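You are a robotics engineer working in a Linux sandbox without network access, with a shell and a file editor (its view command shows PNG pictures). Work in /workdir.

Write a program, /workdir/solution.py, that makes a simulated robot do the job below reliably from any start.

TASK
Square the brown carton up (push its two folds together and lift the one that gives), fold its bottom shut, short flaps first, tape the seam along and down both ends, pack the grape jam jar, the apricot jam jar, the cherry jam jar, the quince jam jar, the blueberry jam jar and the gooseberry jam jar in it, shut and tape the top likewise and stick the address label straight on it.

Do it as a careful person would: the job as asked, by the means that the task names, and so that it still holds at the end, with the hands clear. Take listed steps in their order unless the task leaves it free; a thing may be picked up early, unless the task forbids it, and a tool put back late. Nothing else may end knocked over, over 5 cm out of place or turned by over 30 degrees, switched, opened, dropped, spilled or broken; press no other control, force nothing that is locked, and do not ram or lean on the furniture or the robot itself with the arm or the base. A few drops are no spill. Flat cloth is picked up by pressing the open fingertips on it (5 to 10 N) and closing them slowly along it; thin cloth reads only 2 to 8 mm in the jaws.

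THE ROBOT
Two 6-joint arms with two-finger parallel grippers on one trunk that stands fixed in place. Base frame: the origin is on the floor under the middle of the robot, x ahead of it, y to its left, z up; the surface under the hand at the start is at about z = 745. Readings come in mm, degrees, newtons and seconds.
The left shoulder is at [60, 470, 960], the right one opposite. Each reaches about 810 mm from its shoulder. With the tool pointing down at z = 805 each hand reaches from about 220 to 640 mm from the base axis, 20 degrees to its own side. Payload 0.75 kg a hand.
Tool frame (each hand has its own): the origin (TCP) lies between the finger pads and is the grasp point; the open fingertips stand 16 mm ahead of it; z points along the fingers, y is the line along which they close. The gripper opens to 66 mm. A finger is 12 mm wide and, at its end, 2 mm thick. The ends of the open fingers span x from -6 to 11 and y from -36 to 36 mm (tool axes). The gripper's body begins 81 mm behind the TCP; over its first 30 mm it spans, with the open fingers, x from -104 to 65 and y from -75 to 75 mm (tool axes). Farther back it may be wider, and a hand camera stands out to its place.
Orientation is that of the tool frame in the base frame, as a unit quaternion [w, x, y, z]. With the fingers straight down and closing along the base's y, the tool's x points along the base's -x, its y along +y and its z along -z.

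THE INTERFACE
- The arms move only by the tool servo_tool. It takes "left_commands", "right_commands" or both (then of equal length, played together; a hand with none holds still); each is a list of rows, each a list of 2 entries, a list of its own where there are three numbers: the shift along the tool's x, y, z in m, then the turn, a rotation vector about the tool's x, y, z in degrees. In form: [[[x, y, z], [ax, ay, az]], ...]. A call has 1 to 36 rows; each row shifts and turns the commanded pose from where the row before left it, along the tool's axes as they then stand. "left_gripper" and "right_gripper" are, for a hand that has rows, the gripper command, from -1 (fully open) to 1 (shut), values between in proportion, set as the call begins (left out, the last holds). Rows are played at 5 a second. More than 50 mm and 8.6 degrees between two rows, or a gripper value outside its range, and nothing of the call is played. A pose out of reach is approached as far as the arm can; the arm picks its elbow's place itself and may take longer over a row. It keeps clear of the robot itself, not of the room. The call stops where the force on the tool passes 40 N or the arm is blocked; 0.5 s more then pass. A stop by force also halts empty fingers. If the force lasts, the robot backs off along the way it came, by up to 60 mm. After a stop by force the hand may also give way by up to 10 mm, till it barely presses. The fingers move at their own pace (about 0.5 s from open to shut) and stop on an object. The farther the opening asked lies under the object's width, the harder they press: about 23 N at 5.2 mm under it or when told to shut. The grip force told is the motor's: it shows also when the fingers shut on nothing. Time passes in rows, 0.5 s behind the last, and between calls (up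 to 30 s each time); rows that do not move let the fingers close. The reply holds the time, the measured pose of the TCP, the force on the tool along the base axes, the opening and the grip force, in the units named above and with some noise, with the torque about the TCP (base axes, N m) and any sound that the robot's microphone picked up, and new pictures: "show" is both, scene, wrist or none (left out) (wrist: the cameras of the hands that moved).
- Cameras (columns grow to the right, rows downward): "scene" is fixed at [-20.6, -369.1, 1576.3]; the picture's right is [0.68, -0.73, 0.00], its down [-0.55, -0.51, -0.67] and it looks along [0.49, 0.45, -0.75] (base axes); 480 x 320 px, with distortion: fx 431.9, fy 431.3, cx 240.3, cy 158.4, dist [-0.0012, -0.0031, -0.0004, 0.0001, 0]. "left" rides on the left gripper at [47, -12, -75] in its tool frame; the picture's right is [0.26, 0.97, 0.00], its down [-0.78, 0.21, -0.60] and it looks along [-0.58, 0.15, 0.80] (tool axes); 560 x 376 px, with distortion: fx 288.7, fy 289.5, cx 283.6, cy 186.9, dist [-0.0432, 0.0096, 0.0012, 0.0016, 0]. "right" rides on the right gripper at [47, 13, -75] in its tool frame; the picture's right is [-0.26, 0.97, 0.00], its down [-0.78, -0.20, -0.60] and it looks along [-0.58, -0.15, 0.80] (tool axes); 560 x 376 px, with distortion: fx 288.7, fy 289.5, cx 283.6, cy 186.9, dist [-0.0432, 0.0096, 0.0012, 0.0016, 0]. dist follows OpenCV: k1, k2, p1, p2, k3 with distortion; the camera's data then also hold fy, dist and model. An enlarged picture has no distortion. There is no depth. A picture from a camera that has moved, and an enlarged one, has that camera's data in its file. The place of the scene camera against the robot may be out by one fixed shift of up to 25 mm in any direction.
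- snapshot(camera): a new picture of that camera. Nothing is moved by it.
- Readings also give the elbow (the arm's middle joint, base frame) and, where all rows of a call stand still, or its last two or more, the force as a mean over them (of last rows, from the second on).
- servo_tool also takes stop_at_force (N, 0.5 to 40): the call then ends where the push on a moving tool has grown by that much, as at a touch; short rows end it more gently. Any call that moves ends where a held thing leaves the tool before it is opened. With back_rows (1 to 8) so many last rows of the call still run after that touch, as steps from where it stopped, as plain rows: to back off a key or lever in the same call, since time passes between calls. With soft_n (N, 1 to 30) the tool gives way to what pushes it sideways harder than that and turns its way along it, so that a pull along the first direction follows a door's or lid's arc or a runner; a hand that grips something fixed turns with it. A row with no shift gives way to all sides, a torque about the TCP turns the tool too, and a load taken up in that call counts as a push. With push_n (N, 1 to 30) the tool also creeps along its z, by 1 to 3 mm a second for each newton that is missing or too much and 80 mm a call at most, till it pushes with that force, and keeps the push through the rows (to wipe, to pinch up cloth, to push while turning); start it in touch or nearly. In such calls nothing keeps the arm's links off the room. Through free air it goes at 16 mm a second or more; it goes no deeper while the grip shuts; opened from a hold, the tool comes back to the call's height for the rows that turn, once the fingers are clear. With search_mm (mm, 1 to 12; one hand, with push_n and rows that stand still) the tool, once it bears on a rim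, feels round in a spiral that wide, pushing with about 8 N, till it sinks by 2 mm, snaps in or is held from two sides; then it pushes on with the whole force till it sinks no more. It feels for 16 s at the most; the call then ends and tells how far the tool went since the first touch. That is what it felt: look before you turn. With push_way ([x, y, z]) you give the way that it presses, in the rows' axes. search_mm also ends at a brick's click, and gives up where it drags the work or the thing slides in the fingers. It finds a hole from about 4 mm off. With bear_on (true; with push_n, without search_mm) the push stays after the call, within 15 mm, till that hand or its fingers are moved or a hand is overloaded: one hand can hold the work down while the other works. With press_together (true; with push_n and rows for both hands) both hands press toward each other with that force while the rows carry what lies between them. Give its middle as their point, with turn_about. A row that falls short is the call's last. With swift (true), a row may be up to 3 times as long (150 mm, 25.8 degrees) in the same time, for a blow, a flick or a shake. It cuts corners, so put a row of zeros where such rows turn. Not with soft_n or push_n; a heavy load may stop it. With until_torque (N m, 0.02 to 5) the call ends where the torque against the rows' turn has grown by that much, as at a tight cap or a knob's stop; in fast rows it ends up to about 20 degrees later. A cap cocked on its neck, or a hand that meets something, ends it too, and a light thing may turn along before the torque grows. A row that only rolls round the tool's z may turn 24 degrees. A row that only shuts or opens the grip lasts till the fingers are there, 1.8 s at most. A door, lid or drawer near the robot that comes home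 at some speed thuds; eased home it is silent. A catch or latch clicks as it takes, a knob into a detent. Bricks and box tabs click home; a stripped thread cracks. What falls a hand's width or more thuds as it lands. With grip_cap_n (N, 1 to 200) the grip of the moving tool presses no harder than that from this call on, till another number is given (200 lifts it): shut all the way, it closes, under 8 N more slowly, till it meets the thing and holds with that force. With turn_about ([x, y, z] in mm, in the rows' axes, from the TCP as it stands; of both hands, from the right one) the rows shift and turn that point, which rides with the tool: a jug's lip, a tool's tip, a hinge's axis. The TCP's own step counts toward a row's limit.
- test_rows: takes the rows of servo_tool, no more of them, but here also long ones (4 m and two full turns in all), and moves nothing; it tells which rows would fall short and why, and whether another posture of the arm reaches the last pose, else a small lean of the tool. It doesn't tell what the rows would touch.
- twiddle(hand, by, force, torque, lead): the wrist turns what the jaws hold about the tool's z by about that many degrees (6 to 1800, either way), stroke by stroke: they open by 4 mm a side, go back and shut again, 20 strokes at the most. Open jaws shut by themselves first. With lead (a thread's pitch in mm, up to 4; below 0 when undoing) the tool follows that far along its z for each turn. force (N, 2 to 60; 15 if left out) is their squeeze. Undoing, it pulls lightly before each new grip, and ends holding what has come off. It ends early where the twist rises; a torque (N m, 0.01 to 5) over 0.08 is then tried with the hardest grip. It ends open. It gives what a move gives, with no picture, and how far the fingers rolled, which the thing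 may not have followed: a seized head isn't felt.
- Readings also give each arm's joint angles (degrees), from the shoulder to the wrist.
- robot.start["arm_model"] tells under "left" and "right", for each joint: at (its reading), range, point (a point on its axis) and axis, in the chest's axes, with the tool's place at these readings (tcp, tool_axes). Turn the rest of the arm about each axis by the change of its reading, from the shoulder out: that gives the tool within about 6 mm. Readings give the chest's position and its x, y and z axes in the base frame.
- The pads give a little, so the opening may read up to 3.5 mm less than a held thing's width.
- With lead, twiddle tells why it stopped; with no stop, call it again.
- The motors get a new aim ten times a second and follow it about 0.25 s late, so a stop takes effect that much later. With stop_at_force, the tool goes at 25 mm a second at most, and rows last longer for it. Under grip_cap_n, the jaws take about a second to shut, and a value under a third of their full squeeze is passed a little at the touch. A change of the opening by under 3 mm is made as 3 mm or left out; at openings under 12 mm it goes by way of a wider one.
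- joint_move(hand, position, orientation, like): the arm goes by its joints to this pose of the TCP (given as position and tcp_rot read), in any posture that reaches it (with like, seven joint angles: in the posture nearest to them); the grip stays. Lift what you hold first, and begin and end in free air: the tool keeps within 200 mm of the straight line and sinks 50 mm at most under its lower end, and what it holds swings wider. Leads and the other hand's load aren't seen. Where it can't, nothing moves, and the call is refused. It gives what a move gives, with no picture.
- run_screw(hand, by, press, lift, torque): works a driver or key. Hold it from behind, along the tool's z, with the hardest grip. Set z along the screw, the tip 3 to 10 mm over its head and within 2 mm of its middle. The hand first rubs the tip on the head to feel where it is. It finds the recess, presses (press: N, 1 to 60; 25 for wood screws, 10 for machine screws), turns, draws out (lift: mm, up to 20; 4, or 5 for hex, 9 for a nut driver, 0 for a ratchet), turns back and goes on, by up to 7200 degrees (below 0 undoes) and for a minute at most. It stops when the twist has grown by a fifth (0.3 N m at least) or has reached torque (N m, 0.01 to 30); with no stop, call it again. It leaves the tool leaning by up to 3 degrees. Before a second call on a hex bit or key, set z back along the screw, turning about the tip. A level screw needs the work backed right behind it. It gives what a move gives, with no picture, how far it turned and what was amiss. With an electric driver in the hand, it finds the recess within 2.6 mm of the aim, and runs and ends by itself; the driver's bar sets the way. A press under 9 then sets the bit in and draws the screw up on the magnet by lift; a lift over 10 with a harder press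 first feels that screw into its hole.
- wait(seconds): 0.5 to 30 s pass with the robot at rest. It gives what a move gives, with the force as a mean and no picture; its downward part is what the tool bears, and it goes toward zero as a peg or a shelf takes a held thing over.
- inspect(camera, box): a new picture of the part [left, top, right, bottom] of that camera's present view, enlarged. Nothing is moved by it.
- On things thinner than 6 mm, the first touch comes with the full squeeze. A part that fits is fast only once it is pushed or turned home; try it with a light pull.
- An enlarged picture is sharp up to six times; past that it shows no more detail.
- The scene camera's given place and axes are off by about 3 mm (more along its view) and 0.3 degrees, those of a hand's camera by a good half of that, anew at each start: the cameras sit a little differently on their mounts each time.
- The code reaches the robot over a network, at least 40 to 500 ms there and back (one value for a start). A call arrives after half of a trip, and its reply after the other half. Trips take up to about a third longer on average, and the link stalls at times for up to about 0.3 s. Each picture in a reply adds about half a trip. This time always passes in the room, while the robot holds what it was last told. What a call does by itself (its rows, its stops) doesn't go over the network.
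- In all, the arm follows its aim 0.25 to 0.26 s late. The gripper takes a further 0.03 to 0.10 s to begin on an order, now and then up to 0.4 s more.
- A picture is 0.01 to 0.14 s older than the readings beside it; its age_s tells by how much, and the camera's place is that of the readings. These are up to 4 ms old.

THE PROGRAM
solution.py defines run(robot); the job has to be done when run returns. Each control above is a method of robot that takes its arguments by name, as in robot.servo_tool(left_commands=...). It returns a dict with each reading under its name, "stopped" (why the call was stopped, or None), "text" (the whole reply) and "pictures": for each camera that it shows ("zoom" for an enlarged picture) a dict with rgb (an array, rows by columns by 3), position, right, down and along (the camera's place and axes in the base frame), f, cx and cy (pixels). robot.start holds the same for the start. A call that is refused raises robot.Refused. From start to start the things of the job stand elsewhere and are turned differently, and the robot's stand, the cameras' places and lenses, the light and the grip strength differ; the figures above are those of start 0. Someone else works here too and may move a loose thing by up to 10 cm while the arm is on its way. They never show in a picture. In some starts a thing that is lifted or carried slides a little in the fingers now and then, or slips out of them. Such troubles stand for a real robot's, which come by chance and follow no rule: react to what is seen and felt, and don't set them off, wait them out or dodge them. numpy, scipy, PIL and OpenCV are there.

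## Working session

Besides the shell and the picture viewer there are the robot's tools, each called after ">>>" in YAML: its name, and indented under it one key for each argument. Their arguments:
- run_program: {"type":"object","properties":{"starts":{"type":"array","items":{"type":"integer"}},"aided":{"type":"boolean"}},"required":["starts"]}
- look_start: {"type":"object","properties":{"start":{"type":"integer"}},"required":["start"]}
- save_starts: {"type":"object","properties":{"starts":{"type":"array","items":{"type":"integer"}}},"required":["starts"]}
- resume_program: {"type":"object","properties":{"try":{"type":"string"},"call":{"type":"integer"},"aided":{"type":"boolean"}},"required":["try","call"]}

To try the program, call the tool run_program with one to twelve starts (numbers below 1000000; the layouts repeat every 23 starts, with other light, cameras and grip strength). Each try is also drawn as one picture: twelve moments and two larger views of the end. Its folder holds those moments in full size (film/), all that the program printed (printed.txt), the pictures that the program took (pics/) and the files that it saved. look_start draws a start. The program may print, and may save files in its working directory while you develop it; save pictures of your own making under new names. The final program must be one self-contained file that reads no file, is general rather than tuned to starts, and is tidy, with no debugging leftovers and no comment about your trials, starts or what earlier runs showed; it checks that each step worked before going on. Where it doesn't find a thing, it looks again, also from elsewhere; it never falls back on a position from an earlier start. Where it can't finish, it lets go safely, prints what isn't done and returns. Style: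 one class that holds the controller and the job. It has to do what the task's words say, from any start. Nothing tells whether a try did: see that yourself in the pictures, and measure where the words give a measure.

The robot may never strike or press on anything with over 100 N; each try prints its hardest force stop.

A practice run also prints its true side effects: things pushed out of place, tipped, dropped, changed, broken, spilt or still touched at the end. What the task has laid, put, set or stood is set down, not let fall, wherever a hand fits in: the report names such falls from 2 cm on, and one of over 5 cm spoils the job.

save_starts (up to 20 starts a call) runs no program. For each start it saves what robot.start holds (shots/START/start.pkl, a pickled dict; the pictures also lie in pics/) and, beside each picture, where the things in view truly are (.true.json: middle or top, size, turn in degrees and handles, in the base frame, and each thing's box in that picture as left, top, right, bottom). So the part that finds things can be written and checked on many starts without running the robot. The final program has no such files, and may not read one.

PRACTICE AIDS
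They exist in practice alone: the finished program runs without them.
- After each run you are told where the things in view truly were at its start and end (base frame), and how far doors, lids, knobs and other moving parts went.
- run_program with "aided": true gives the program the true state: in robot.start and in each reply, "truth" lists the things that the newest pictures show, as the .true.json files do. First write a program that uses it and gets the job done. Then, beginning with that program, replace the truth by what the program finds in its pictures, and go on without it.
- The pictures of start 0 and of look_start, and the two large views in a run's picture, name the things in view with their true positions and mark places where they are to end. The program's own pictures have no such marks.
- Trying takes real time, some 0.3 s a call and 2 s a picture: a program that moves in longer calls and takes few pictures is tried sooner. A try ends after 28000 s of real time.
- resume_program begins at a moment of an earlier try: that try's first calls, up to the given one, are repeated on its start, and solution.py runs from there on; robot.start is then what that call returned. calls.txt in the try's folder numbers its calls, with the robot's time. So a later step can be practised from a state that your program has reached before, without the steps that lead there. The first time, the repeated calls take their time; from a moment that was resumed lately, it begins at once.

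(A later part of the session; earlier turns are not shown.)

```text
truly, at the end (base frame, mm): grape jam jar middle [246.0, 241.0, 783.0], turned -63.0 degrees; brown carton inside top [295.0, -126.0, 818.0], turned -3.0 degrees; apricot jam jar middle [274.0, 156.0, 783.0], turned -85.0 degrees; cherry jam jar middle [329.0, 269.0, 783.0], turned -51.0 degrees; quince jam jar middle [358.0, 184.0, 783.0], turned -76.0 degrees; blueberry jam jar middle [412.0, 297.0, 783.0], turned -71.0 degrees; gooseberry jam jar middle [441.0, 212.0, 783.0], turned -59.0 degrees; address label middle [411.0, -288.0, 820.0], turned -122.0 degrees; label feeder middle [433.0, -301.0, 782.0], turned -122.0 degrees; jam jar board middle [343.0, 227.0, 750.0], turned -71.0 degrees; brown carton left bottom flap middle [263.0, -162.0, 753.0], turned to 0.0 degrees (shut 90.0, open 0.0); brown carton front bottom flap middle [293.0, -167.0, 747.0], turned to 0.0 degrees (shut 90.0, open 0.0); red tape gun middle [347.0, -492.0, 774.0], turned -1.0 degrees; brown carton back bottom flap middle [432.0, -175.0, 756.0], turned to 0.0 degrees (shut 90.0, open 0.0); brown carton left wall middle [268.0, -82.0, 753.0], turned to 2.0 degrees (shut 90.0, open 0.0)
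truly, parts that move: brown carton left top flap turns from 90 (shut) to 0 (open) degrees: 0 at the start, 0 to 0 on the way, 0 at the end; brown carton left wall turns from 90 (shut) to 0 (open) degrees: 2 at the start, 2 to 2 on the way, 2 at the end; brown carton front top flap turns from 90 (shut) to 0 (open) degrees: 0 at the start, 0 to 0 on the way, 0 at the end; brown carton left bottom flap turns from 90 (shut) to 0 (open) degrees: 0 at the start, 0 to 0 on the way, 0 at the end; brown carton front bottom flap turns from 90 (shut) to 0 (open) degrees: 0 at the start, 0 to 0 on the way, 0 at the end; brown carton back top flap turns from 90 (shut) to 0 (open) degrees: 0 at the start, 0 to 0 on the way, 0 at the end; brown carton back wall turns from 90 (shut) to 0 (open) degrees: 178 at the start, 178 to 178 on the way, 178 at the end; brown carton right top flap turns from 90 (shut) to 0 (open) degrees: -0 at the start, -0 to -0 on the way, -0 at the end
Trouble: the flat carton won't slide into place
Trouble: the flat carton won't slide into place
Trouble: the flat carton won't slide into place
Trouble: the flat carton won't slide into place
Trouble: the flat carton won't slide into place
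Not done: squaring the carton up; shutting and taping its bottom; turning it over; packing the grape jam jar; packing the apricot jam jar; packing the cherry jam jar; packing the quince jam jar; packing the blueberry jam jar; packing the gooseberry jam jar; shutting and taping its top; sticking the label on

start 52: the program ran to its end; ended at 1560 s after 812 calls; force stops 0; side effects: none; picture: runs/120_start52/film.png
truly, at the start (base frame, mm): brown carton middle [362.0, 123.0, 747.0], turned -70.0 degrees; grape jam jar middle [487.0, 352.0, 783.0], turned 67.0 degrees; brown carton inside top [323.0, 109.0, 818.0], turned -70.0 degrees; apricot jam jar middle [533.0, 429.0, 783.0], turned 45.0 degrees; cherry jam jar middle [411.0, 397.0, 783.0], turned 79.0 degrees; quince jam jar middle [457.0, 474.0, 783.0], turned 54.0 degrees; blueberry jam jar middle [336.0, 442.0, 783.0], turned 59.0 degrees; gooseberry jam jar middle [382.0, 519.0, 783.0], turned 71.0 degrees; address label middle [466.0, -175.0, 820.0], turned -91.0 degrees; brown carton front bottom flap middle [283.0, 95.0, 747.0], turned to 0.0 degrees (shut 90.0, open 0.0); brown carton back bottom flap middle [330.0, -37.0, 756.0], turned to 0.0 degrees (shut 90.0, open 0.0); brown carton left bottom flap middle [277.0, 125.0, 753.0], turned to 0.0 degrees (shut 90.0, open 0.0); brown carton right bottom flap middle [344.0, -64.0, 749.0], turned to -0.0 degrees (shut 90.0, open 0.0); brown carton back wall middle [409.0, -9.0, 756.0], turned to 178.0 degrees (shut 90.0, open 0.0); brown carton left wall middle [352.0, 152.0, 753.0], turned to 2.0 degrees (shut 90.0, open 0.0); brown carton front top flap middle [441.0, 151.0, 747.0], turned to 0.0 degrees (shut 90.0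, open 0.0)
truly, at the end (base frame, mm): brown carton middle [375.0, 79.0, 795.0], turned -35.0 degrees; address label middle [311.0, 4.0, 845.0], turned -125.0 degrees; brown carton left top flap middle [278.0, 57.0, 839.0], turned to 89.8 degrees (shut 90.0, open 0.0); red tape gun middle [400.0, -321.0, 774.0], turned 4.0 degrees; brown carton front top flap middle [355.0, 49.0, 843.0], turned to 90.2 degrees (shut 90.0, open 0.0); brown carton left wall middle [249.0, 78.0, 795.0], turned to 91.3 degrees (shut 90.0, open 0.0); brown carton back top flap middle [311.0, -8.0, 843.0], turned to 90.2 degrees (shut 90.0, open 0.0); brown carton right top flap middle [388.0, -16.0, 839.0], turned to 89.8 degrees (shut 90.0, open 0.0); label feeder middle [492.0, -175.0, 782.0], turned -91.0 degrees; brown carton back wall middle [291.0, -38.0, 795.0], turned to 88.7 degrees (shut 90.0, open 0.0); jam jar board middle [434.0, 436.0, 750.0], turned 59.0 degrees; brown carton right wall middle [417.0, -37.0, 795.0], turned to 91.3 degrees (shut 90.0, open 0.0)
truly, parts that move: brown carton front bottom flap turns from 90 (shut) to 0 (open) degrees: 0 at the start, -6.3 to 90.3 on the way, 90 at the end; brown carton back bottom flap turns from 90 (shut) to 0 (open) degrees: 0 at the start, -19.4 to 90.3 on the way, 90 at the end; brown carton left bottom flap turns from 90 (shut) to 0 (open) degrees: 0 at the start, -1.4 to 97.4 on the way, 89.7 at the end; brown carton right bottom flap turns from 90 (shut) to 0 (open) degrees: -0 at the start, -0.1 to 93.8 on the way, 89.7 at the end; brown carton back wall turns from 90 (shut) to 0 (open) degrees: 178 at the start, 45 to 178 on the way, 88.7 at the end; brown carton left wall turns from 90 (shut) to 0 (open)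 degrees: 2 at the start, 2 to 135 on the way, 91.3 at the end; brown carton front top flap turns from 90 (shut) to 0 (open) degrees: 0 at the start, -23.2 to 90.3 on the way, 90.2 at the end; brown carton left top flap turns from 90 (shut) to 0 (open) degrees: 0 at the start, -43.7 to 90 on the way, 89.8 at the end
Trouble: the carton has come down on something
The parcel is done.

start 54: the program ran to its end; ended at 494 s after 201 calls; force stops 0; side effects: none; picture: runs/120_start54/film.png
truly, at the start (base frame, mm): brown carton middle [321.0, 56.0, 747.0], turned -2.0 degrees; grape jam jar middle [435.0, 336.0, 783.0], turned 14.0 degrees; brown carton inside top [320.0, 14.0, 818.0], turned -2.0 degrees; apricot jam jar middle [524.0, 345.0, 783.0], turned -8.0 degrees; cherry jam jar middle [425.0, 423.0, 783.0], turned 26.0 degrees; quince jam jar middle [515.0, 433.0, 783.0], turned 1.0 degrees; blueberry jam jar middle [416.0, 511.0, 783.0], turned 6.0 degrees; gooseberry jam jar middle [505.0, 520.0, 783.0], turned 18.0 degrees; address label middle [421.0, -208.0, 820.0], turned -81.0 degrees; brown carton left wall middle [291.0, 57.0, 753.0], turned to 2.0 degrees (shut 90.0, open 0.0); brown carton left bottom flap middle [289.0, -23.0, 753.0], turned to 0.0 degrees (shut 90.0, open 0.0); brown carton left top flap middle [294.0, 137.0, 753.0], turned to 0.0 degrees (shut 90.0, open 0.0); brown carton front bottom flap middle [319.0, -28.0, 747.0], turned to 0.0 degrees (shut 90.0, open 0.0); brown carton front top flap middle [324.0, 140.0, 747.0], turned to 0.0 degrees (shut 90.0, open 0.0); brown carton back wall middle [461.0, 52.0, 756.0], turned to 178.0 degrees (shut 90.0, open 0.0); brown carton back bottom flap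 middle [459.0, -32.0, 756.0], turned to 0.0 degrees (shut 90.0, open 0.0)
truly, at the end (base frame, mm): brown carton middle [331.0, -216.0, 832.0], turned 86.0 degrees; grape jam jar middle [435.0, 336.0, 783.0], turned 14.0 degrees; brown carton inside top [343.0, -179.0, 905.0], turned 86.0 degrees; apricot jam jar middle [524.0, 345.0, 783.0], turned -8.0 degrees; cherry jam jar middle [425.0, 423.0, 783.0], turned 26.0 degrees; quince jam jar middle [515.0, 433.0, 783.0], turned 1.0 degrees; blueberry jam jar middle [416.0, 511.0, 783.0], turned 6.0 degrees; gooseberry jam jar middle [505.0, 520.0, 783.0], turned 18.0 degrees; brown carton left bottom flap middle [387.0, -225.0, 914.0], turned to 1.0 degrees (shut 90.0, open 0.0); brown carton left wall middle [313.0, -235.0, 886.0], turned to 33.3 degrees (shut 90.0, open 0.0); brown carton left top flap middle [238.0, -244.0, 857.0], turned to 0.0 degrees (shut 90.0, open 0.0); brown carton front bottom flap middle [409.0, -207.0, 861.0], turned to -1.3 degrees (shut 90.0, open 0.0); brown carton front top flap middle [253.0, -225.0, 803.0], turned to 1.4 degrees (shut 90.0, open 0.0); brown carton back bottom flap middle [385.0, -65.0, 877.0], turned to -6.5 degrees (shut 90.0, open 0.0); brown carton back wall middle [309.0, -76.0, 844.0], turned to 146.7 degrees (shut 90.0, open 0.0); brown carton back top flap middle [231.0, -86.0, 814.0], turned to -0.5 degrees (shut 90.0, open 0.0)
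truly, parts that move: brown carton left wall turns from 90 (shut) to 0 (open) degrees: 2 at the start, 2 to 96.3 on the way, 33.3 at the end; brown carton left bottom flap turns from 90 (shut) to 0 (open) degrees: 0 at the start, -2.7 to 9.3 on the way, 1 at the end; brown carton left top flap turns from 90 (shut) to 0 (open) degrees: 0 at the start, 0 to 0 on the way, 0 at the end; brown carton front bottom flap turns from 90 (shut) to 0 (open) degrees: 0 at the start, -4.3 to 3 on the way, -1.3 at the end; brown carton front top flap turns from 90 (shut) to 0 (open) degrees: 0 at the start, 0 to 1.4 on the way, 1.4 at the end; brown carton back wall turns from 90 (shut) to 0 (open) degrees: 178 at the start, 83.7 to 178 on the way, 146.7 at the end; brown carton back bottom flap turns from 90 (shut) to 0 (open) degrees: 0 at the start, -19.1 to 1.6 on the way, -6.5 at the end; brown carton back top flap turns from 90 (shut) to 0 (open) degrees: 0 at the start, -0.5 to 3.2 on the way, -0.5 at the end
Trouble: the carton isn't where it was
Trouble: the carton isn't where it was
Trouble: the carton has come down on something
Trouble: the carton isn't to be seen
Trouble: the carton isn't to be seen
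Not done: squaring the carton up; shutting and taping its bottom; turning it over; packing the grape jam jar; packing the apricot jam jar; packing the cherry jam jar; packing the quince jam jar; packing the blueberry jam jar; packing the gooseberry jam jar; shutting and taping its top; sticking the label on

start 56: the program ran to its end; ended at 1282 s after 755 calls; force stops 0; side effects: none; picture: runs/120_start56/film.png
truly, at the start (base frame, mm): brown carton middle [381.0, 30.0, 747.0], turned -6.0 degrees; grape jam jar middle [361.0, 350.0, 783.0], turned -87.0 degrees; brown carton inside top [377.0, -12.0, 818.0], turned -6.0 degrees; apricot jam jar middle [352.0, 260.0, 783.0], turned -109.0 degrees; cherry jam jar middle [448.0, 342.0, 783.0], turned -75.0 degrees; quince jam jar middle [440.0, 252.0, 783.0], turned -100.0 degrees; blueberry jam jar middle [536.0, 334.0, 783.0], turned -95.0 degrees; gooseberry jam jar middle [527.0, 244.0, 783.0], turned -83.0 degrees; address label middle [454.0, -177.0, 820.0], turned -103.0 degrees; brown carton left bottom flap middle [343.0, -47.0, 753.0], turned to 0.0 degrees (shut 90.0, open 0.0); brown carton left wall middle [351.0, 33.0, 753.0], turned to 2.0 degrees (shut 90.0, open 0.0); brown carton front bottom flap middle [373.0, -54.0, 747.0], turned to 0.0 degrees (shut 90.0, open 0.0); brown carton left top flap middle [359.0, 112.0, 753.0], turned to 0.0 degrees (shut 90.0, open 0.0); brown carton front top flap middle [390.0, 113.0, 747.0], turned to 0.0 degrees (shut 90.0, open 0.0); brown carton back bottom flap middle [512.0, -68.0, 756.0], turned to 0.0 degrees (shut 90.0, open 0.0); brown carton back wall middle [520.0, 16.0, 756.0], turned to 178.0 degrees (shut 90.0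, open 0.0)
truly, at the end (base frame, mm): brown carton middle [290.0, -45.0, 795.0], turned 144.0 degrees; address label middle [307.0, -5.0, 845.0], turned -129.0 degrees; red tape gun middle [355.0, -378.0, 774.0], turned -2.0 degrees; brown carton right top flap middle [279.0, 50.0, 839.0], turned to 89.9 degrees (shut 90.0, open 0.0); brown carton back top flap middle [356.0, 41.0, 843.0], turned to 90.2 degrees (shut 90.0, open 0.0); brown carton front top flap middle [311.0, -16.0, 843.0], turned to 90.2 degrees (shut 90.0, open 0.0); brown carton right wall middle [251.0, 72.0, 795.0], turned to 91.4 degrees (shut 90.0, open 0.0); brown carton left top flap middle [388.0, -26.0, 839.0], turned to 89.9 degrees (shut 90.0, open 0.0); label feeder middle [479.0, -183.0, 782.0], turned -103.0 degrees; jam jar board middle [444.0, 297.0, 750.0], turned -95.0 degrees; brown carton back wall middle [377.0, 70.0, 795.0], turned to 88.6 degrees (shut 90.0, open 0.0); brown carton left wall middle [416.0, -47.0, 795.0], turned to 91.4 degrees (shut 90.0, open 0.0)
truly, parts that move: brown carton left bottom flap turns from 90 (shut) to 0 (open) degrees: 0 at the start, -0.2 to 93 on the way, 89.7 at the end; brown carton left wall turns from 90 (shut) to 0 (open) degrees: 2 at the start, 2 to 135 on the way, 91.4 at the end; brown carton front bottom flap turns from 90 (shut) to 0 (open) degrees: 0 at the start, -1.5 to 90.3 on the way, 90 at the end; brown carton left top flap turns from 90 (shut) to 0 (open) degrees: 0 at the start, -52.3 to 93 on the way, 89.9 at the end; brown carton front top flap turns from 90 (shut) to 0 (open) degrees: 0 at the start, 0 to 90.3 on the way, 90.2 at the end; brown carton back bottom flap turns from 90 (shut) to 0 (open) degrees: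 0 at the start, -10.3 to 90.3 on the way, 90 at the end; brown carton back wall turns from 90 (shut) to 0 (open) degrees: 178 at the start, 45 to 178 on the way, 88.6 at the end; brown carton back top flap turns from 90 (shut) to 0 (open) degrees: 0 at the start, -23.2 to 90.3 on the way, 90.2 at the end
The parcel is done.

start 57: the program ran to its end; ended at 1233 s after 674 calls; force stops 0; side effects: none; picture: runs/120_start57/film.png
truly, at the start (base frame, mm): brown carton middle [308.0, 45.0, 747.0], turned 13.0 degrees; grape jam jar middle [426.0, 258.0, 783.0], turned 36.0 degrees; brown carton inside top [318.0, 4.0, 818.0], turned 13.0 degrees; apricot jam jar middle [506.0, 300.0, 783.0], turned 14.0 degrees; cherry jam jar middle [385.0, 336.0, 783.0], turned 48.0 degrees; quince jam jar middle [465.0, 378.0, 783.0], turned 23.0 degrees; blueberry jam jar middle [345.0, 414.0, 783.0], turned 28.0 degrees; gooseberry jam jar middle [424.0, 456.0, 783.0], turned 40.0 degrees; address label middle [474.0, -202.0, 820.0], turned -107.0 degrees; brown carton left bottom flap middle [297.0, -39.0, 753.0], turned to 0.0 degrees (shut 90.0, open 0.0); brown carton front bottom flap middle [327.0, -36.0, 747.0], turned to 0.0 degrees (shut 90.0, open 0.0); brown carton left wall middle [279.0, 39.0, 753.0], turned to 2.0 degrees (shut 90.0, open 0.0); brown carton back bottom flap middle [463.0, -4.0, 756.0], turned to 0.0 degrees (shut 90.0, open 0.0); brown carton back wall middle [444.0, 77.0, 756.0], turned to 178.0 degrees (shut 90.0, open 0.0); brown carton left top flap middle [260.0, 116.0, 753.0], turned to 0.0 degrees (shut 90.0, open 0.0); brown carton front top flap middle [289.0, 127.0, 747.0], turned to 0.0 degrees (shut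 90.0, open 0.0)
truly, at the end (base frame, mm): brown carton middle [292.0, -42.0, 795.0], turned 143.0 degrees; grape jam jar middle [370.0, -48.0, 781.0], turned 39.0 degrees; cherry jam jar middle [409.0, 2.0, 781.0], turned 46.0 degrees; quince jam jar middle [305.0, 77.0, 781.0], turned 21.0 degrees; blueberry jam jar middle [228.0, 447.0, 773.0], turned 131.0 degrees; gooseberry jam jar middle [424.0, 456.0, 783.0], turned 40.0 degrees; address label middle [474.0, -202.0, 820.0], turned -107.0 degrees; brown carton right top flap middle [246.0, 83.0, 873.0], turned to -19.8 degrees (shut 90.0, open 0.0); brown carton back top flap middle [385.0, 75.0, 878.0], turned to -7.8 degrees (shut 90.0, open 0.0); brown carton front top flap middle [293.0, -41.0, 879.0], turned to 1.2 degrees (shut 90.0, open 0.0); brown carton left top flap middle [430.0, -56.0, 871.0], turned to -25.0 degrees (shut 90.0, open 0.0); brown carton right wall middle [256.0, 76.0, 795.0], turned to 91.6 degrees (shut 90.0, open 0.0); jam jar board middle [425.0, 357.0, 750.0], turned 28.0 degrees; brown carton back wall middle [382.0, 71.0, 795.0], turned to 88.4 degrees (shut 90.0, open 0.0); label feeder middle [499.0, -209.0, 782.0], turned -107.0 degrees; brown carton left wall middle [419.0, -47.0, 795.0], turned to 91.6 degrees (shut 90.0, open 0.0)
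truly, parts that move: brown carton left bottom flap turns from 90 (shut) to 0 (open) degrees: 0 at the start, -3.1 to 93.2 on the way, 89.8 at the end; brown carton front bottom flap turns from 90 (shut) to 0 (open) degrees: 0 at the start, -2.1 to 90.3 on the way, 90.1 at the end; brown carton left wall turns from 90 (shut) to 0 (open) degrees: 2 at the start, 2 to 135 on the way, 91.6 at the end; brown carton back bottom flap turns from 90 (shut) to 0 (open) degrees: 0 at the start, -13.9 to 90.3 on the way, 90.1 at the end; brown carton back wall turns from 90 (shut) to 0 (open) degrees: 178 at the start, 45 to 178 on the way, 88.4 at the end; brown carton left top flap turns from 90 (shut) to 0 (open) degrees: 0 at the start, -52.9 to 1.3 on the way, -25 at the end; brown carton front top flap turns from 90 (shut) to 0 (open) degrees: 0 at the start, 0 to 1.3 on the way, 1.2 at the end; brown carton back top flap turns from 90 (shut) to 0 (open) degrees: 0 at the start, -23.3 to 0.9 on the way, -7.8 at the end
Trouble: stopped in row 5 (left hand): the held thing left the tool; the commanded pose is now the measured one
Trouble: the blueberry isn't to be seen
Trouble: the blueberry isn't to be seen
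Trouble: the blueberry isn't to be seen
Trouble: the blueberry isn't to be seen
Not done: packing the blueberry jam jar; packing the gooseberry jam jar; shutting and taping its top; sticking the label on

start 58: the program ran to its end; ended at 1300 s after 764 calls; force stops 0; side effects: none; picture: runs/120_start58/film.png
truly, at the start (base frame, mm): grape jam jar middle [559.0, 411.0, 783.0], turned 162.0 degrees; brown carton inside top [352.0, -116.0, 818.0], turned 10.0 degrees; apricot jam jar middle [478.0, 450.0, 783.0], turned 140.0 degrees; cherry jam jar middle [521.0, 332.0, 783.0], turned 174.0 degrees; quince jam jar middle [440.0, 371.0, 783.0], turned 149.0 degrees; blueberry jam jar middle [483.0, 253.0, 783.0], turned 154.0 degrees; gooseberry jam jar middle [402.0, 292.0, 783.0], turned 166.0 degrees; address label middle [486.0, -261.0, 820.0], turned -81.0 degrees; jam jar board middle [481.0, 351.0, 750.0], turned 154.0 degrees; brown carton left wall middle [315.0, -80.0, 753.0], turned to 2.0 degrees (shut 90.0, open 0.0); brown carton left top flap middle [301.0, -1.0, 753.0], turned to 0.0 degrees (shut 90.0, open 0.0); brown carton front top flap middle [330.0, 8.0, 747.0], turned to 0.0 degrees (shut 90.0, open 0.0); brown carton left bottom flap middle [329.0, -159.0, 753.0], turned to 0.0 degrees (shut 90.0, open 0.0); brown carton front bottom flap middle [360.0, -157.0, 747.0], turned to 0.0 degrees (shut 90.0, open 0.0); brown carton back wall middle [483.0, -50.0, 756.0], turned to 178.0 degrees (shut 90.0, open 0.0); brown carton back top flap middle [468.0, 32.0, 756.0], turned to 0.0 degrees (shut 90.0, open 0.0)
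truly, at the end (base frame, mm): brown carton middle [379.0, 72.0, 795.0], turned -35.0 degrees; address label middle [314.0, 1.0, 845.0], turned -127.0 degrees; brown carton left top flap middle [281.0, 53.0, 839.0], turned to 89.9 degrees (shut 90.0, open 0.0); brown carton front top flap middle [358.0, 43.0, 843.0], turned to 90.2 degrees (shut 90.0, open 0.0); brown carton back top flap middle [313.0, -13.0, 843.0], turned to 90.2 degrees (shut 90.0, open 0.0); brown carton left wall middle [253.0, 74.0, 795.0], turned to 91.4 degrees (shut 90.0, open 0.0); brown carton right top flap middle [390.0, -23.0, 839.0], turned to 89.9 degrees (shut 90.0, open 0.0); red tape gun middle [419.0, -448.0, 774.0], turned 13.0 degrees; label feeder middle [511.0, -257.0, 782.0], turned -81.0 degrees; brown carton back wall middle [293.0, -42.0, 795.0], turned to 88.6 degrees (shut 90.0, open 0.0); jam jar board middle [481.0, 351.0, 750.0], turned 154.0 degrees; brown carton right wall middle [419.0, -44.0, 795.0], turned to 91.4 degrees (shut 90.0, open 0.0)
truly, parts that move: brown carton left wall turns from 90 (shut) to 0 (open) degrees: 2 at the start, 2 to 135 on the way, 91.4 at the end; brown carton left top flap turns from 90 (shut) to 0 (open) degrees: 0 at the start, -43.5 to 90 on the way, 89.9 at the end; brown carton front top flap turns from 90 (shut) to 0 (open) degrees: 0 at the start, -23.4 to 90.3 on the way, 90.2 at the end; brown carton left bottom flap turns from 90 (shut) to 0 (open) degrees: 0 at the start, -2.3 to 97 on the way, 89.7 at the end; brown carton front bottom flap turns from 90 (shut) to 0 (open) degrees: 0 at the start, -5 to 90.3 on the way, 90 at the end; brown carton back wall turns from 90 (shut) to 0 (open) degrees: 178 at the start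, 45 to 178 on the way, 88.6 at the end; brown carton back top flap turns from 90 (shut) to 0 (open) degrees: 0 at the start, 0 to 90.3 on the way, 90.2 at the end; brown carton back bottom flap turns from 90 (shut) to 0 (open) degrees: 0 at the start, -14.9 to 90.3 on the way, 90 at the end
The parcel is done.

start 59: the program ran to its end; ended at 534 s after 292 calls; force stops 1, the hardest at 40 N; side effects: none; picture: runs/120_start59/film.png
truly, at the start (base frame, mm): brown carton middle [383.0, -93.0, 747.0], turned -7.0 degrees; grape jam jar middle [432.0, 310.0, 783.0], turned -115.0 degrees; brown carton inside top [378.0, -135.0, 818.0], turned -7.0 degrees; apricot jam jar middle [383.0, 234.0, 783.0], turned -137.0 degrees; cherry jam jar middle [506.0, 262.0, 783.0], turned -103.0 degrees; quince jam jar middle [457.0, 186.0, 783.0], turned -128.0 degrees; blueberry jam jar middle [580.0, 214.0, 783.0], turned -123.0 degrees; gooseberry jam jar middle [531.0, 139.0, 783.0], turned -111.0 degrees; address label middle [535.0, -354.0, 820.0], turned -97.0 degrees; brown carton left wall middle [353.0, -90.0, 753.0], turned to 2.0 degrees (shut 90.0, open 0.0); brown carton left top flap middle [362.0, -10.0, 753.0], turned to 0.0 degrees (shut 90.0, open 0.0); brown carton front top flap middle [392.0, -10.0, 747.0], turned to 0.0 degrees (shut 90.0, open 0.0); brown carton left bottom flap middle [344.0, -169.0, 753.0], turned to 0.0 degrees (shut 90.0, open 0.0); brown carton front bottom flap middle [373.0, -176.0, 747.0], turned to 0.0 degrees (shut 90.0, open 0.0); brown carton back wall middle [522.0, -109.0, 756.0], turned to 178.0 degrees (shut 90.0, open 0.0); brown carton back top flap middle [531.0, -26.0, 756.0],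 turned to 0.0 degrees (shut 90.0, open 0.0)
truly, at the end (base frame, mm): brown carton middle [402.0, -65.0, 864.0], turned 89.0 degrees; brown carton inside top [330.0, -64.0, 906.0], turned 89.0 degrees; cherry jam jar middle [506.0, 262.0, 783.0], turned -103.0 degrees; quince jam jar middle [457.0, 186.0, 783.0], turned -128.0 degrees; blueberry jam jar middle [580.0, 214.0, 783.0], turned -123.0 degrees; gooseberry jam jar middle [531.0, 139.0, 783.0], turned -111.0 degrees; address label middle [535.0, -354.0, 820.0], turned -97.0 degrees; brown carton left bottom flap middle [366.0, -103.0, 944.0], turned to -0.8 degrees (shut 90.0, open 0.0); brown carton right bottom flap middle [374.0, 100.0, 944.0], turned to -1.1 degrees (shut 90.0, open 0.0); brown carton back bottom flap middle [337.0, 62.0, 948.0], turned to -1.0 degrees (shut 90.0, open 0.0); brown carton front bottom flap middle [401.0, -65.0, 948.0], turned to 1.2 degrees (shut 90.0, open 0.0); brown carton left wall middle [367.0, -102.0, 864.0], turned to 26.1 degrees (shut 90.0, open 0.0); brown carton right wall middle [373.0, 99.0, 864.0], turned to 26.1 degrees (shut 90.0, open 0.0); brown carton back wall middle [338.0, 62.0, 864.0], turned to 153.9 degrees (shut 90.0, open 0.0); brown carton left top flap middle [366.0, -103.0, 784.0], turned to -0.9 degrees (shut 90.0, open 0.0); brown carton right top flap middle [373.0, 99.0, 784.0], turned to 0.5 degrees (shut 90.0, open 0.0)
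truly, parts that move: brown carton left wall turns from 90 (shut) to 0 (open) degrees: 2 at the start, 2 to 52.1 on the way, 26.1 at the end; brown carton left top flap turns from 90 (shut) to 0 (open) degrees: 0 at the start, -1.4 to 0 on the way, -0.9 at the end; brown carton front top flap turns from 90 (shut) to 0 (open) degrees: 0 at the start, 0 to 1.3 on the way, 1.1 at the end; brown carton left bottom flap turns from 90 (shut) to 0 (open) degrees: 0 at the start, -1.3 to 0.4 on the way, -0.8 at the end; brown carton front bottom flap turns from 90 (shut) to 0 (open) degrees: 0 at the start, 0 to 1.7 on the way, 1.2 at the end; brown carton back wall turns from 90 (shut) to 0 (open) degrees: 178 at the start, 81.4 to 178 on the way, 153.9 at the end; brown carton back top flap turns from 90 (shut) to 0 (open) degrees: 0 at the start, -0.8 to 0.7 on the way, -0.5 at the end; brown carton back bottom flap turns from 90 (shut) to 0 (open) degrees: 0 at the start, -10.2 to 1.6 on the way, -1 at the end
Trouble: stopped in row 5 (left hand): the held thing left the tool; the commanded pose is now the measured one
Trouble: stopped in row 12 (left hand): the force on the tool passed its limit at 40 N (the readings are from after the stop); the commanded pose is now the measured one
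Trouble: stopped in row 13 (right hand): the arm was blocked; the commanded pose is now the measured one
Trouble: stopped in row 12 (right hand): the arm was blocked; the commanded pose is now the measured one
Trouble: stopped in row 3 (left hand): the held thing left the tool; the commanded pose is now the measured one
Not done: squaring the carton up; shutting and taping its bottom; turning it over; packing the grape jam jar; packing the apricot jam jar; packing the cherry jam jar; packing the quince jam jar; packing the blueberry jam jar; packing the gooseberry jam jar; shutting and taping its top; sticking the label on

start 60: the program ran to its end; ended at 1369 s after 808 calls; force stops 0; side effects: none; picture: runs/120_start60/film.png
truly, at the start (base frame, mm): grape jam jar middle [565.0, 267.0, 783.0], turned 143.0 degrees; brown carton inside top [384.0, -197.0, 818.0], turned 8.0 degrees; apricot jam jar middle [502.0, 331.0, 783.0], turned 121.0 degrees; cherry jam jar middle [502.0, 205.0, 783.0], turned 155.0 degrees; quince jam jar middle [439.0, 269.0, 783.0], turned 130.0 degrees; blueberry jam jar middle [440.0, 143.0, 783.0], turned 135.0 degrees; gooseberry jam jar middle [376.0, 208.0, 783.0], turned 147.0 degrees; address label middle [452.0, -357.0, 820.0], turned -95.0 degrees; brown carton left top flap middle [338.0, -80.0, 753.0], turned to 0.0 degrees (shut 90.0, open 0.0); brown carton left wall middle [348.0, -159.0, 753.0], turned to 2.0 degrees (shut 90.0, open 0.0); brown carton front top flap middle [367.0, -72.0, 747.0], turned to 0.0 degrees (shut 90.0, open 0.0); brown carton left bottom flap middle [359.0, -239.0, 753.0], turned to 0.0 degrees (shut 90.0, open 0.0); brown carton front bottom flap middle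 [389.0, -238.0, 747.0], turned to 0.0 degrees (shut 90.0, open 0.0); brown carton back top flap middle [506.0, -54.0, 756.0], turned to 0.0 degrees (shut 90.0, open 0.0); brown carton back wall middle [517.0, -137.0, 756.0], turned to 178.0 degrees (shut 90.0, open 0.0); brown carton right top flap middle [536.0, -54.0, 749.0], turned to -0.0 degrees (shut 90.0, open 0.0)
truly, at the end (base frame, mm): brown carton middle [290.0, -44.0, 795.0], turned 144.0 degrees; address label middle [313.0, -2.0, 845.0], turned -127.0 degrees; brown carton right top flap middle [280.0, 51.0, 839.0], turned to 89.9 degrees (shut 90.0, open 0.0); brown carton back top flap middle [357.0, 41.0, 843.0], turned to 90.2 degrees (shut 90.0, open 0.0); brown carton front top flap middle [311.0, -15.0, 843.0], turned to 90.2 degrees (shut 90.0, open 0.0); label feeder middle [478.0, -360.0, 782.0], turned -96.0 degrees; brown carton right wall middle [252.0, 73.0, 795.0], turned to 91.6 degrees (shut 90.0, open 0.0); brown carton left top flap middle [388.0, -25.0, 839.0], turned to 89.9 degrees (shut 90.0, open 0.0); brown carton back wall middle [378.0, 70.0, 795.0], turned to 88.4 degrees (shut 90.0, open 0.0); jam jar board middle [471.0, 237.0, 750.0], turned 135.0 degrees; brown carton left wall middle [416.0, -47.0, 795.0], turned to 91.6 degrees (shut 90.0, open 0.0)
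truly, parts that move: brown carton left top flap turns from 90 (shut) to 0 (open) degrees: 0 at the start, -52.2 to 94.5 on the way, 89.9 at the end; brown carton left wall turns from 90 (shut) to 0 (open) degrees: 2 at the start, 2 to 135 on the way, 91.6 at the end; brown carton front top flap turns from 90 (shut) to 0 (open) degrees: 0 at the start, 0 to 90.3 on the way, 90.2 at the end; brown carton left bottom flap turns from 90 (shut) to 0 (open) degrees: 0 at the start, 0 to 94.3 on the way, 89.7 at the end; brown carton front bottom flap turns from 90 (shut) to 0 (open) degrees: 0 at the start, -2.3 to 90.3 on the way, 90 at the end; brown carton back top flap turns from 90 (shut) to 0 (open) degrees: 0 at the start, -23.1 to 90.3 on the way, 90.2 at the end; brown carton back wall turns from 90 (shut) to 0 (open) degrees: 178 at the start, 45 to 178 on the way, 88.4 at the end; brown carton right top flap turns from 90 (shut) to 0 (open) degrees: -0 at the start, -43.4 to 90 on the way, 89.9 at the end
The parcel is done.

start 61: the program ran to its end; ended at 537 s after 264 calls; force stops 2, the hardest at 40 N; side effects: none; picture: runs/120_start61/film.png
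truly, at the start (base frame, mm): brown carton middle [349.0, -92.0, 747.0], turned -6.0 degrees; grape jam jar middle [326.0, 199.0, 783.0], turned -19.0 degrees; brown carton inside top [345.0, -134.0, 818.0], turned -6.0 degrees; apricot jam jar middle [406.0, 158.0, 783.0], turned -41.0 degrees; cherry jam jar middle [366.0, 277.0, 783.0], turned -7.0 degrees; quince jam jar middle [446.0, 236.0, 783.0], turned -32.0 degrees; blueberry jam jar middle [406.0, 355.0, 783.0], turned -27.0 degrees; gooseberry jam jar middle [486.0, 314.0, 783.0], turned -15.0 degrees; address label middle [426.0, -372.0, 820.0], turned -74.0 degrees; brown carton left wall middle [319.0, -89.0, 753.0], turned to 2.0 degrees (shut 90.0, open 0.0); brown carton left top flap middle [327.0, -9.0, 753.0], turned to 0.0 degrees (shut 90.0, open 0.0); brown carton front top flap middle [357.0, -8.0, 747.0], turned to 0.0 degrees (shut 90.0, open 0.0); brown carton left bottom flap middle [311.0, -169.0, 753.0], turned to 0.0 degrees (shut 90.0, open 0.0); brown carton front bottom flap middle [341.0, -175.0, 747.0], turned to 0.0 degrees (shut 90.0, open 0.0); brown carton back wall middle [488.0, -105.0, 756.0], turned to 178.0 degrees (shut 90.0, open 0.0); brown carton back top flap middle [496.0, -22.0, 756.0], turned to 0.0 degrees (shut 90.0, open 0.0)
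truly, at the end (base frame, mm): brown carton middle [462.0, -150.0, 864.0], turned 114.0 degrees; grape jam jar middle [326.0, 199.0, 783.0], turned -19.0 degrees; brown carton inside top [396.0, -179.0, 906.0], turned 114.0 degrees; apricot jam jar middle [406.0, 158.0, 783.0], turned -41.0 degrees; cherry jam jar middle [366.0, 277.0, 783.0], turned -7.0 degrees; quince jam jar middle [446.0, 236.0, 783.0], turned -32.0 degrees; blueberry jam jar middle [406.0, 355.0, 783.0], turned -27.0 degrees; gooseberry jam jar middle [486.0, 314.0, 783.0], turned -15.0 degrees; address label middle [426.0, -372.0, 820.0], turned -74.0 degrees; brown carton left bottom flap middle [446.0, -198.0, 944.0], turned to -1.3 degrees (shut 90.0, open 0.0); brown carton front bottom flap middle [461.0, -150.0, 948.0], turned to 1.3 degrees (shut 90.0, open 0.0); brown carton back bottom flap middle [354.0, -59.0, 948.0], turned to 1.4 degrees (shut 90.0, open 0.0); brown carton left wall middle [447.0, -197.0, 864.0], turned to 24.5 degrees (shut 90.0, open 0.0); brown carton right bottom flap middle [368.0, -12.0, 944.0], turned to -1.1 degrees (shut 90.0, open 0.0); brown carton back wall middle [353.0, -59.0, 864.0], turned to 155.5 degrees (shut 90.0, open 0.0); label feeder middle [451.0, -365.0, 782.0], turned -74.0 degrees
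truly, parts that move: brown carton left wall turns from 90 (shut) to 0 (open) degrees: 2 at the start, 2 to 93.9 on the way, 24.5 at the end; brown carton left top flap turns from 90 (shut) to 0 (open) degrees: 0 at the start, -1.4 to 0 on the way, -1.2 at the end; brown carton front top flap turns from 90 (shut) to 0 (open) degrees: 0 at the start, 0 to 3.2 on the way, 0.3 at the end; brown carton left bottom flap turns from 90 (shut) to 0 (open) degrees: 0 at the start, -6.8 to 0 on the way, -1.3 at the end; brown carton front bottom flap turns from 90 (shut) to 0 (open) degrees: 0 at the start, 0 to 3.1 on the way, 1.3 at the end; brown carton back wall turns from 90 (shut) to 0 (open) degrees: 178 at the start, 86.1 to 178 on the way, 155.5 at the end; brown carton back top flap turns from 90 (shut) to 0 (open) degrees: 0 at the start, -0.2 to 1 on the way, 1 at the end; brown carton back bottom flap turns from 90 (shut) to 0 (open) degrees: 0 at the start, -8.8 to 2.3 on the way, 1.4 at the end
Trouble: the carton isn't where it was
Trouble: stopped in row 11 (left hand): the force on the tool passed its limit at 40 N (the readings are from after the stop); the commanded pose is now the measured one
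Trouble: stopped in row 12 (right hand): the arm was blocked; the commanded pose is now the measured one
Trouble: stopped in row 11 (left hand): the force on the tool passed its limit at 40 N (the readings are from after the stop); the commanded pose is now the measured one
Trouble: stopped in row 12 (right hand): the arm was blocked; the commanded pose is now the measured one
Not done: squaring the carton up; shutting and taping its bottom; turning it over; packing the grape jam jar; packing the apricot jam jar; packing the cherry jam jar; packing the quince jam jar; packing the blueberry jam jar; packing the gooseberry jam jar; shutting and taping its top; sticking the label on

start 62: the program ran to its end; ended at 1373 s after 777 calls; force stops 0; side effects: none; picture: runs/120_start62/film.png
truly, at the start (base frame, mm): brown carton middle [371.0, -28.0, 747.0], turned 1.0 degrees; grape jam jar middle [471.0, 362.0, 783.0], turned 116.0 degrees; brown carton inside top [371.0, -70.0, 818.0], turned 1.0 degrees; apricot jam jar middle [443.0, 448.0, 783.0], turned 94.0 degrees; cherry jam jar middle [387.0, 335.0, 783.0], turned 128.0 degrees; quince jam jar middle [359.0, 421.0, 783.0], turned 103.0 degrees; blueberry jam jar middle [303.0, 308.0, 783.0], turned 108.0 degrees; gooseberry jam jar middle [275.0, 393.0, 783.0], turned 120.0 degrees; address label middle [451.0, -249.0, 820.0], turned -68.0 degrees; brown carton left top flap middle [339.0, 52.0, 753.0], turned to 0.0 degrees (shut 90.0, open 0.0); brown carton left wall middle [340.0, -28.0, 753.0], turned to 2.0 degrees (shut 90.0, open 0.0); brown carton front top flap middle [370.0, 56.0, 747.0], turned to 0.0 degrees (shut 90.0, open 0.0); brown carton left bottom flap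 middle [341.0, -108.0, 753.0], turned to 0.0 degrees (shut 90.0, open 0.0); brown carton front bottom flap middle [372.0, -112.0, 747.0], turned to 0.0 degrees (shut 90.0, open 0.0); brown carton back top flap middle [509.0, 58.0, 756.0], turned to 0.0 degrees (shut 90.0, open 0.0); brown carton back wall middle [510.0, -26.0, 756.0], turned to 178.0 degrees (shut 90.0, open 0.0)
truly, at the end (base frame, mm): brown carton middle [296.0, -40.0, 795.0], turned 144.0 degrees; address label middle [319.0, -1.0, 845.0], turned -127.0 degrees; brown carton right top flap middle [286.0, 55.0, 839.0], turned to 89.9 degrees (shut 90.0, open 0.0); brown carton back top flap middle [363.0, 45.0, 843.0], turned to 90.2 degrees (shut 90.0, open 0.0); jam jar board middle [373.0, 378.0, 750.0], turned 108.0 degrees; label feeder middle [475.0, -240.0, 782.0], turned -68.0 degrees; brown carton front top flap middle [317.0, -11.0, 843.0], turned to 90.2 degrees (shut 90.0, open 0.0); brown carton right wall middle [257.0, 76.0, 795.0], turned to 91.6 degrees (shut 90.0, open 0.0); red tape gun middle [403.0, -432.0, 774.0], turned -9.0 degrees; brown carton left top flap middle [394.0, -21.0, 839.0], turned to 89.9 degrees (shut 90.0, open 0.0); brown carton back wall middle [383.0, 74.0, 795.0], turned to 88.4 degrees (shut 90.0, open 0.0); brown carton left wall middle [423.0, -42.0, 795.0], turned to 91.6 degrees (shut 90.0, open 0.0)
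truly, parts that move: brown carton left top flap turns from 90 (shut) to 0 (open) degrees: 0 at the start, -53.3 to 93.7 on the way, 89.9 at the end; brown carton left wall turns from 90 (shut) to 0 (open) degrees: 2 at the start, 2 to 135 on the way, 91.6 at the end; brown carton front top flap turns from 90 (shut) to 0 (open) degrees: 0 at the start, -0.1 to 90.3 on the way, 90.2 at the end; brown carton left bottom flap turns from 90 (shut) to 0 (open) degrees: 0 at the start, -3.7 to 95.1 on the way, 89.7 at the end; brown carton front bottom flap turns from 90 (shut) to 0 (open) degrees: 0 at the start, -2 to 90.3 on the way, 90 at the end; brown carton back top flap turns from 90 (shut) to 0 (open) degrees: 0 at the start, -23.2 to 90.3 on the way, 90.2 at the end; brown carton back wall turns from 90 (shut) to 0 (open) degrees: 178 at the start, 45 to 178 on the way, 88.4 at the end; brown carton right top flap turns from 90 (shut) to 0 (open) degrees: -0 at the start, -44.4 to 90 on the way, 89.9 at the end
The parcel is done.
```

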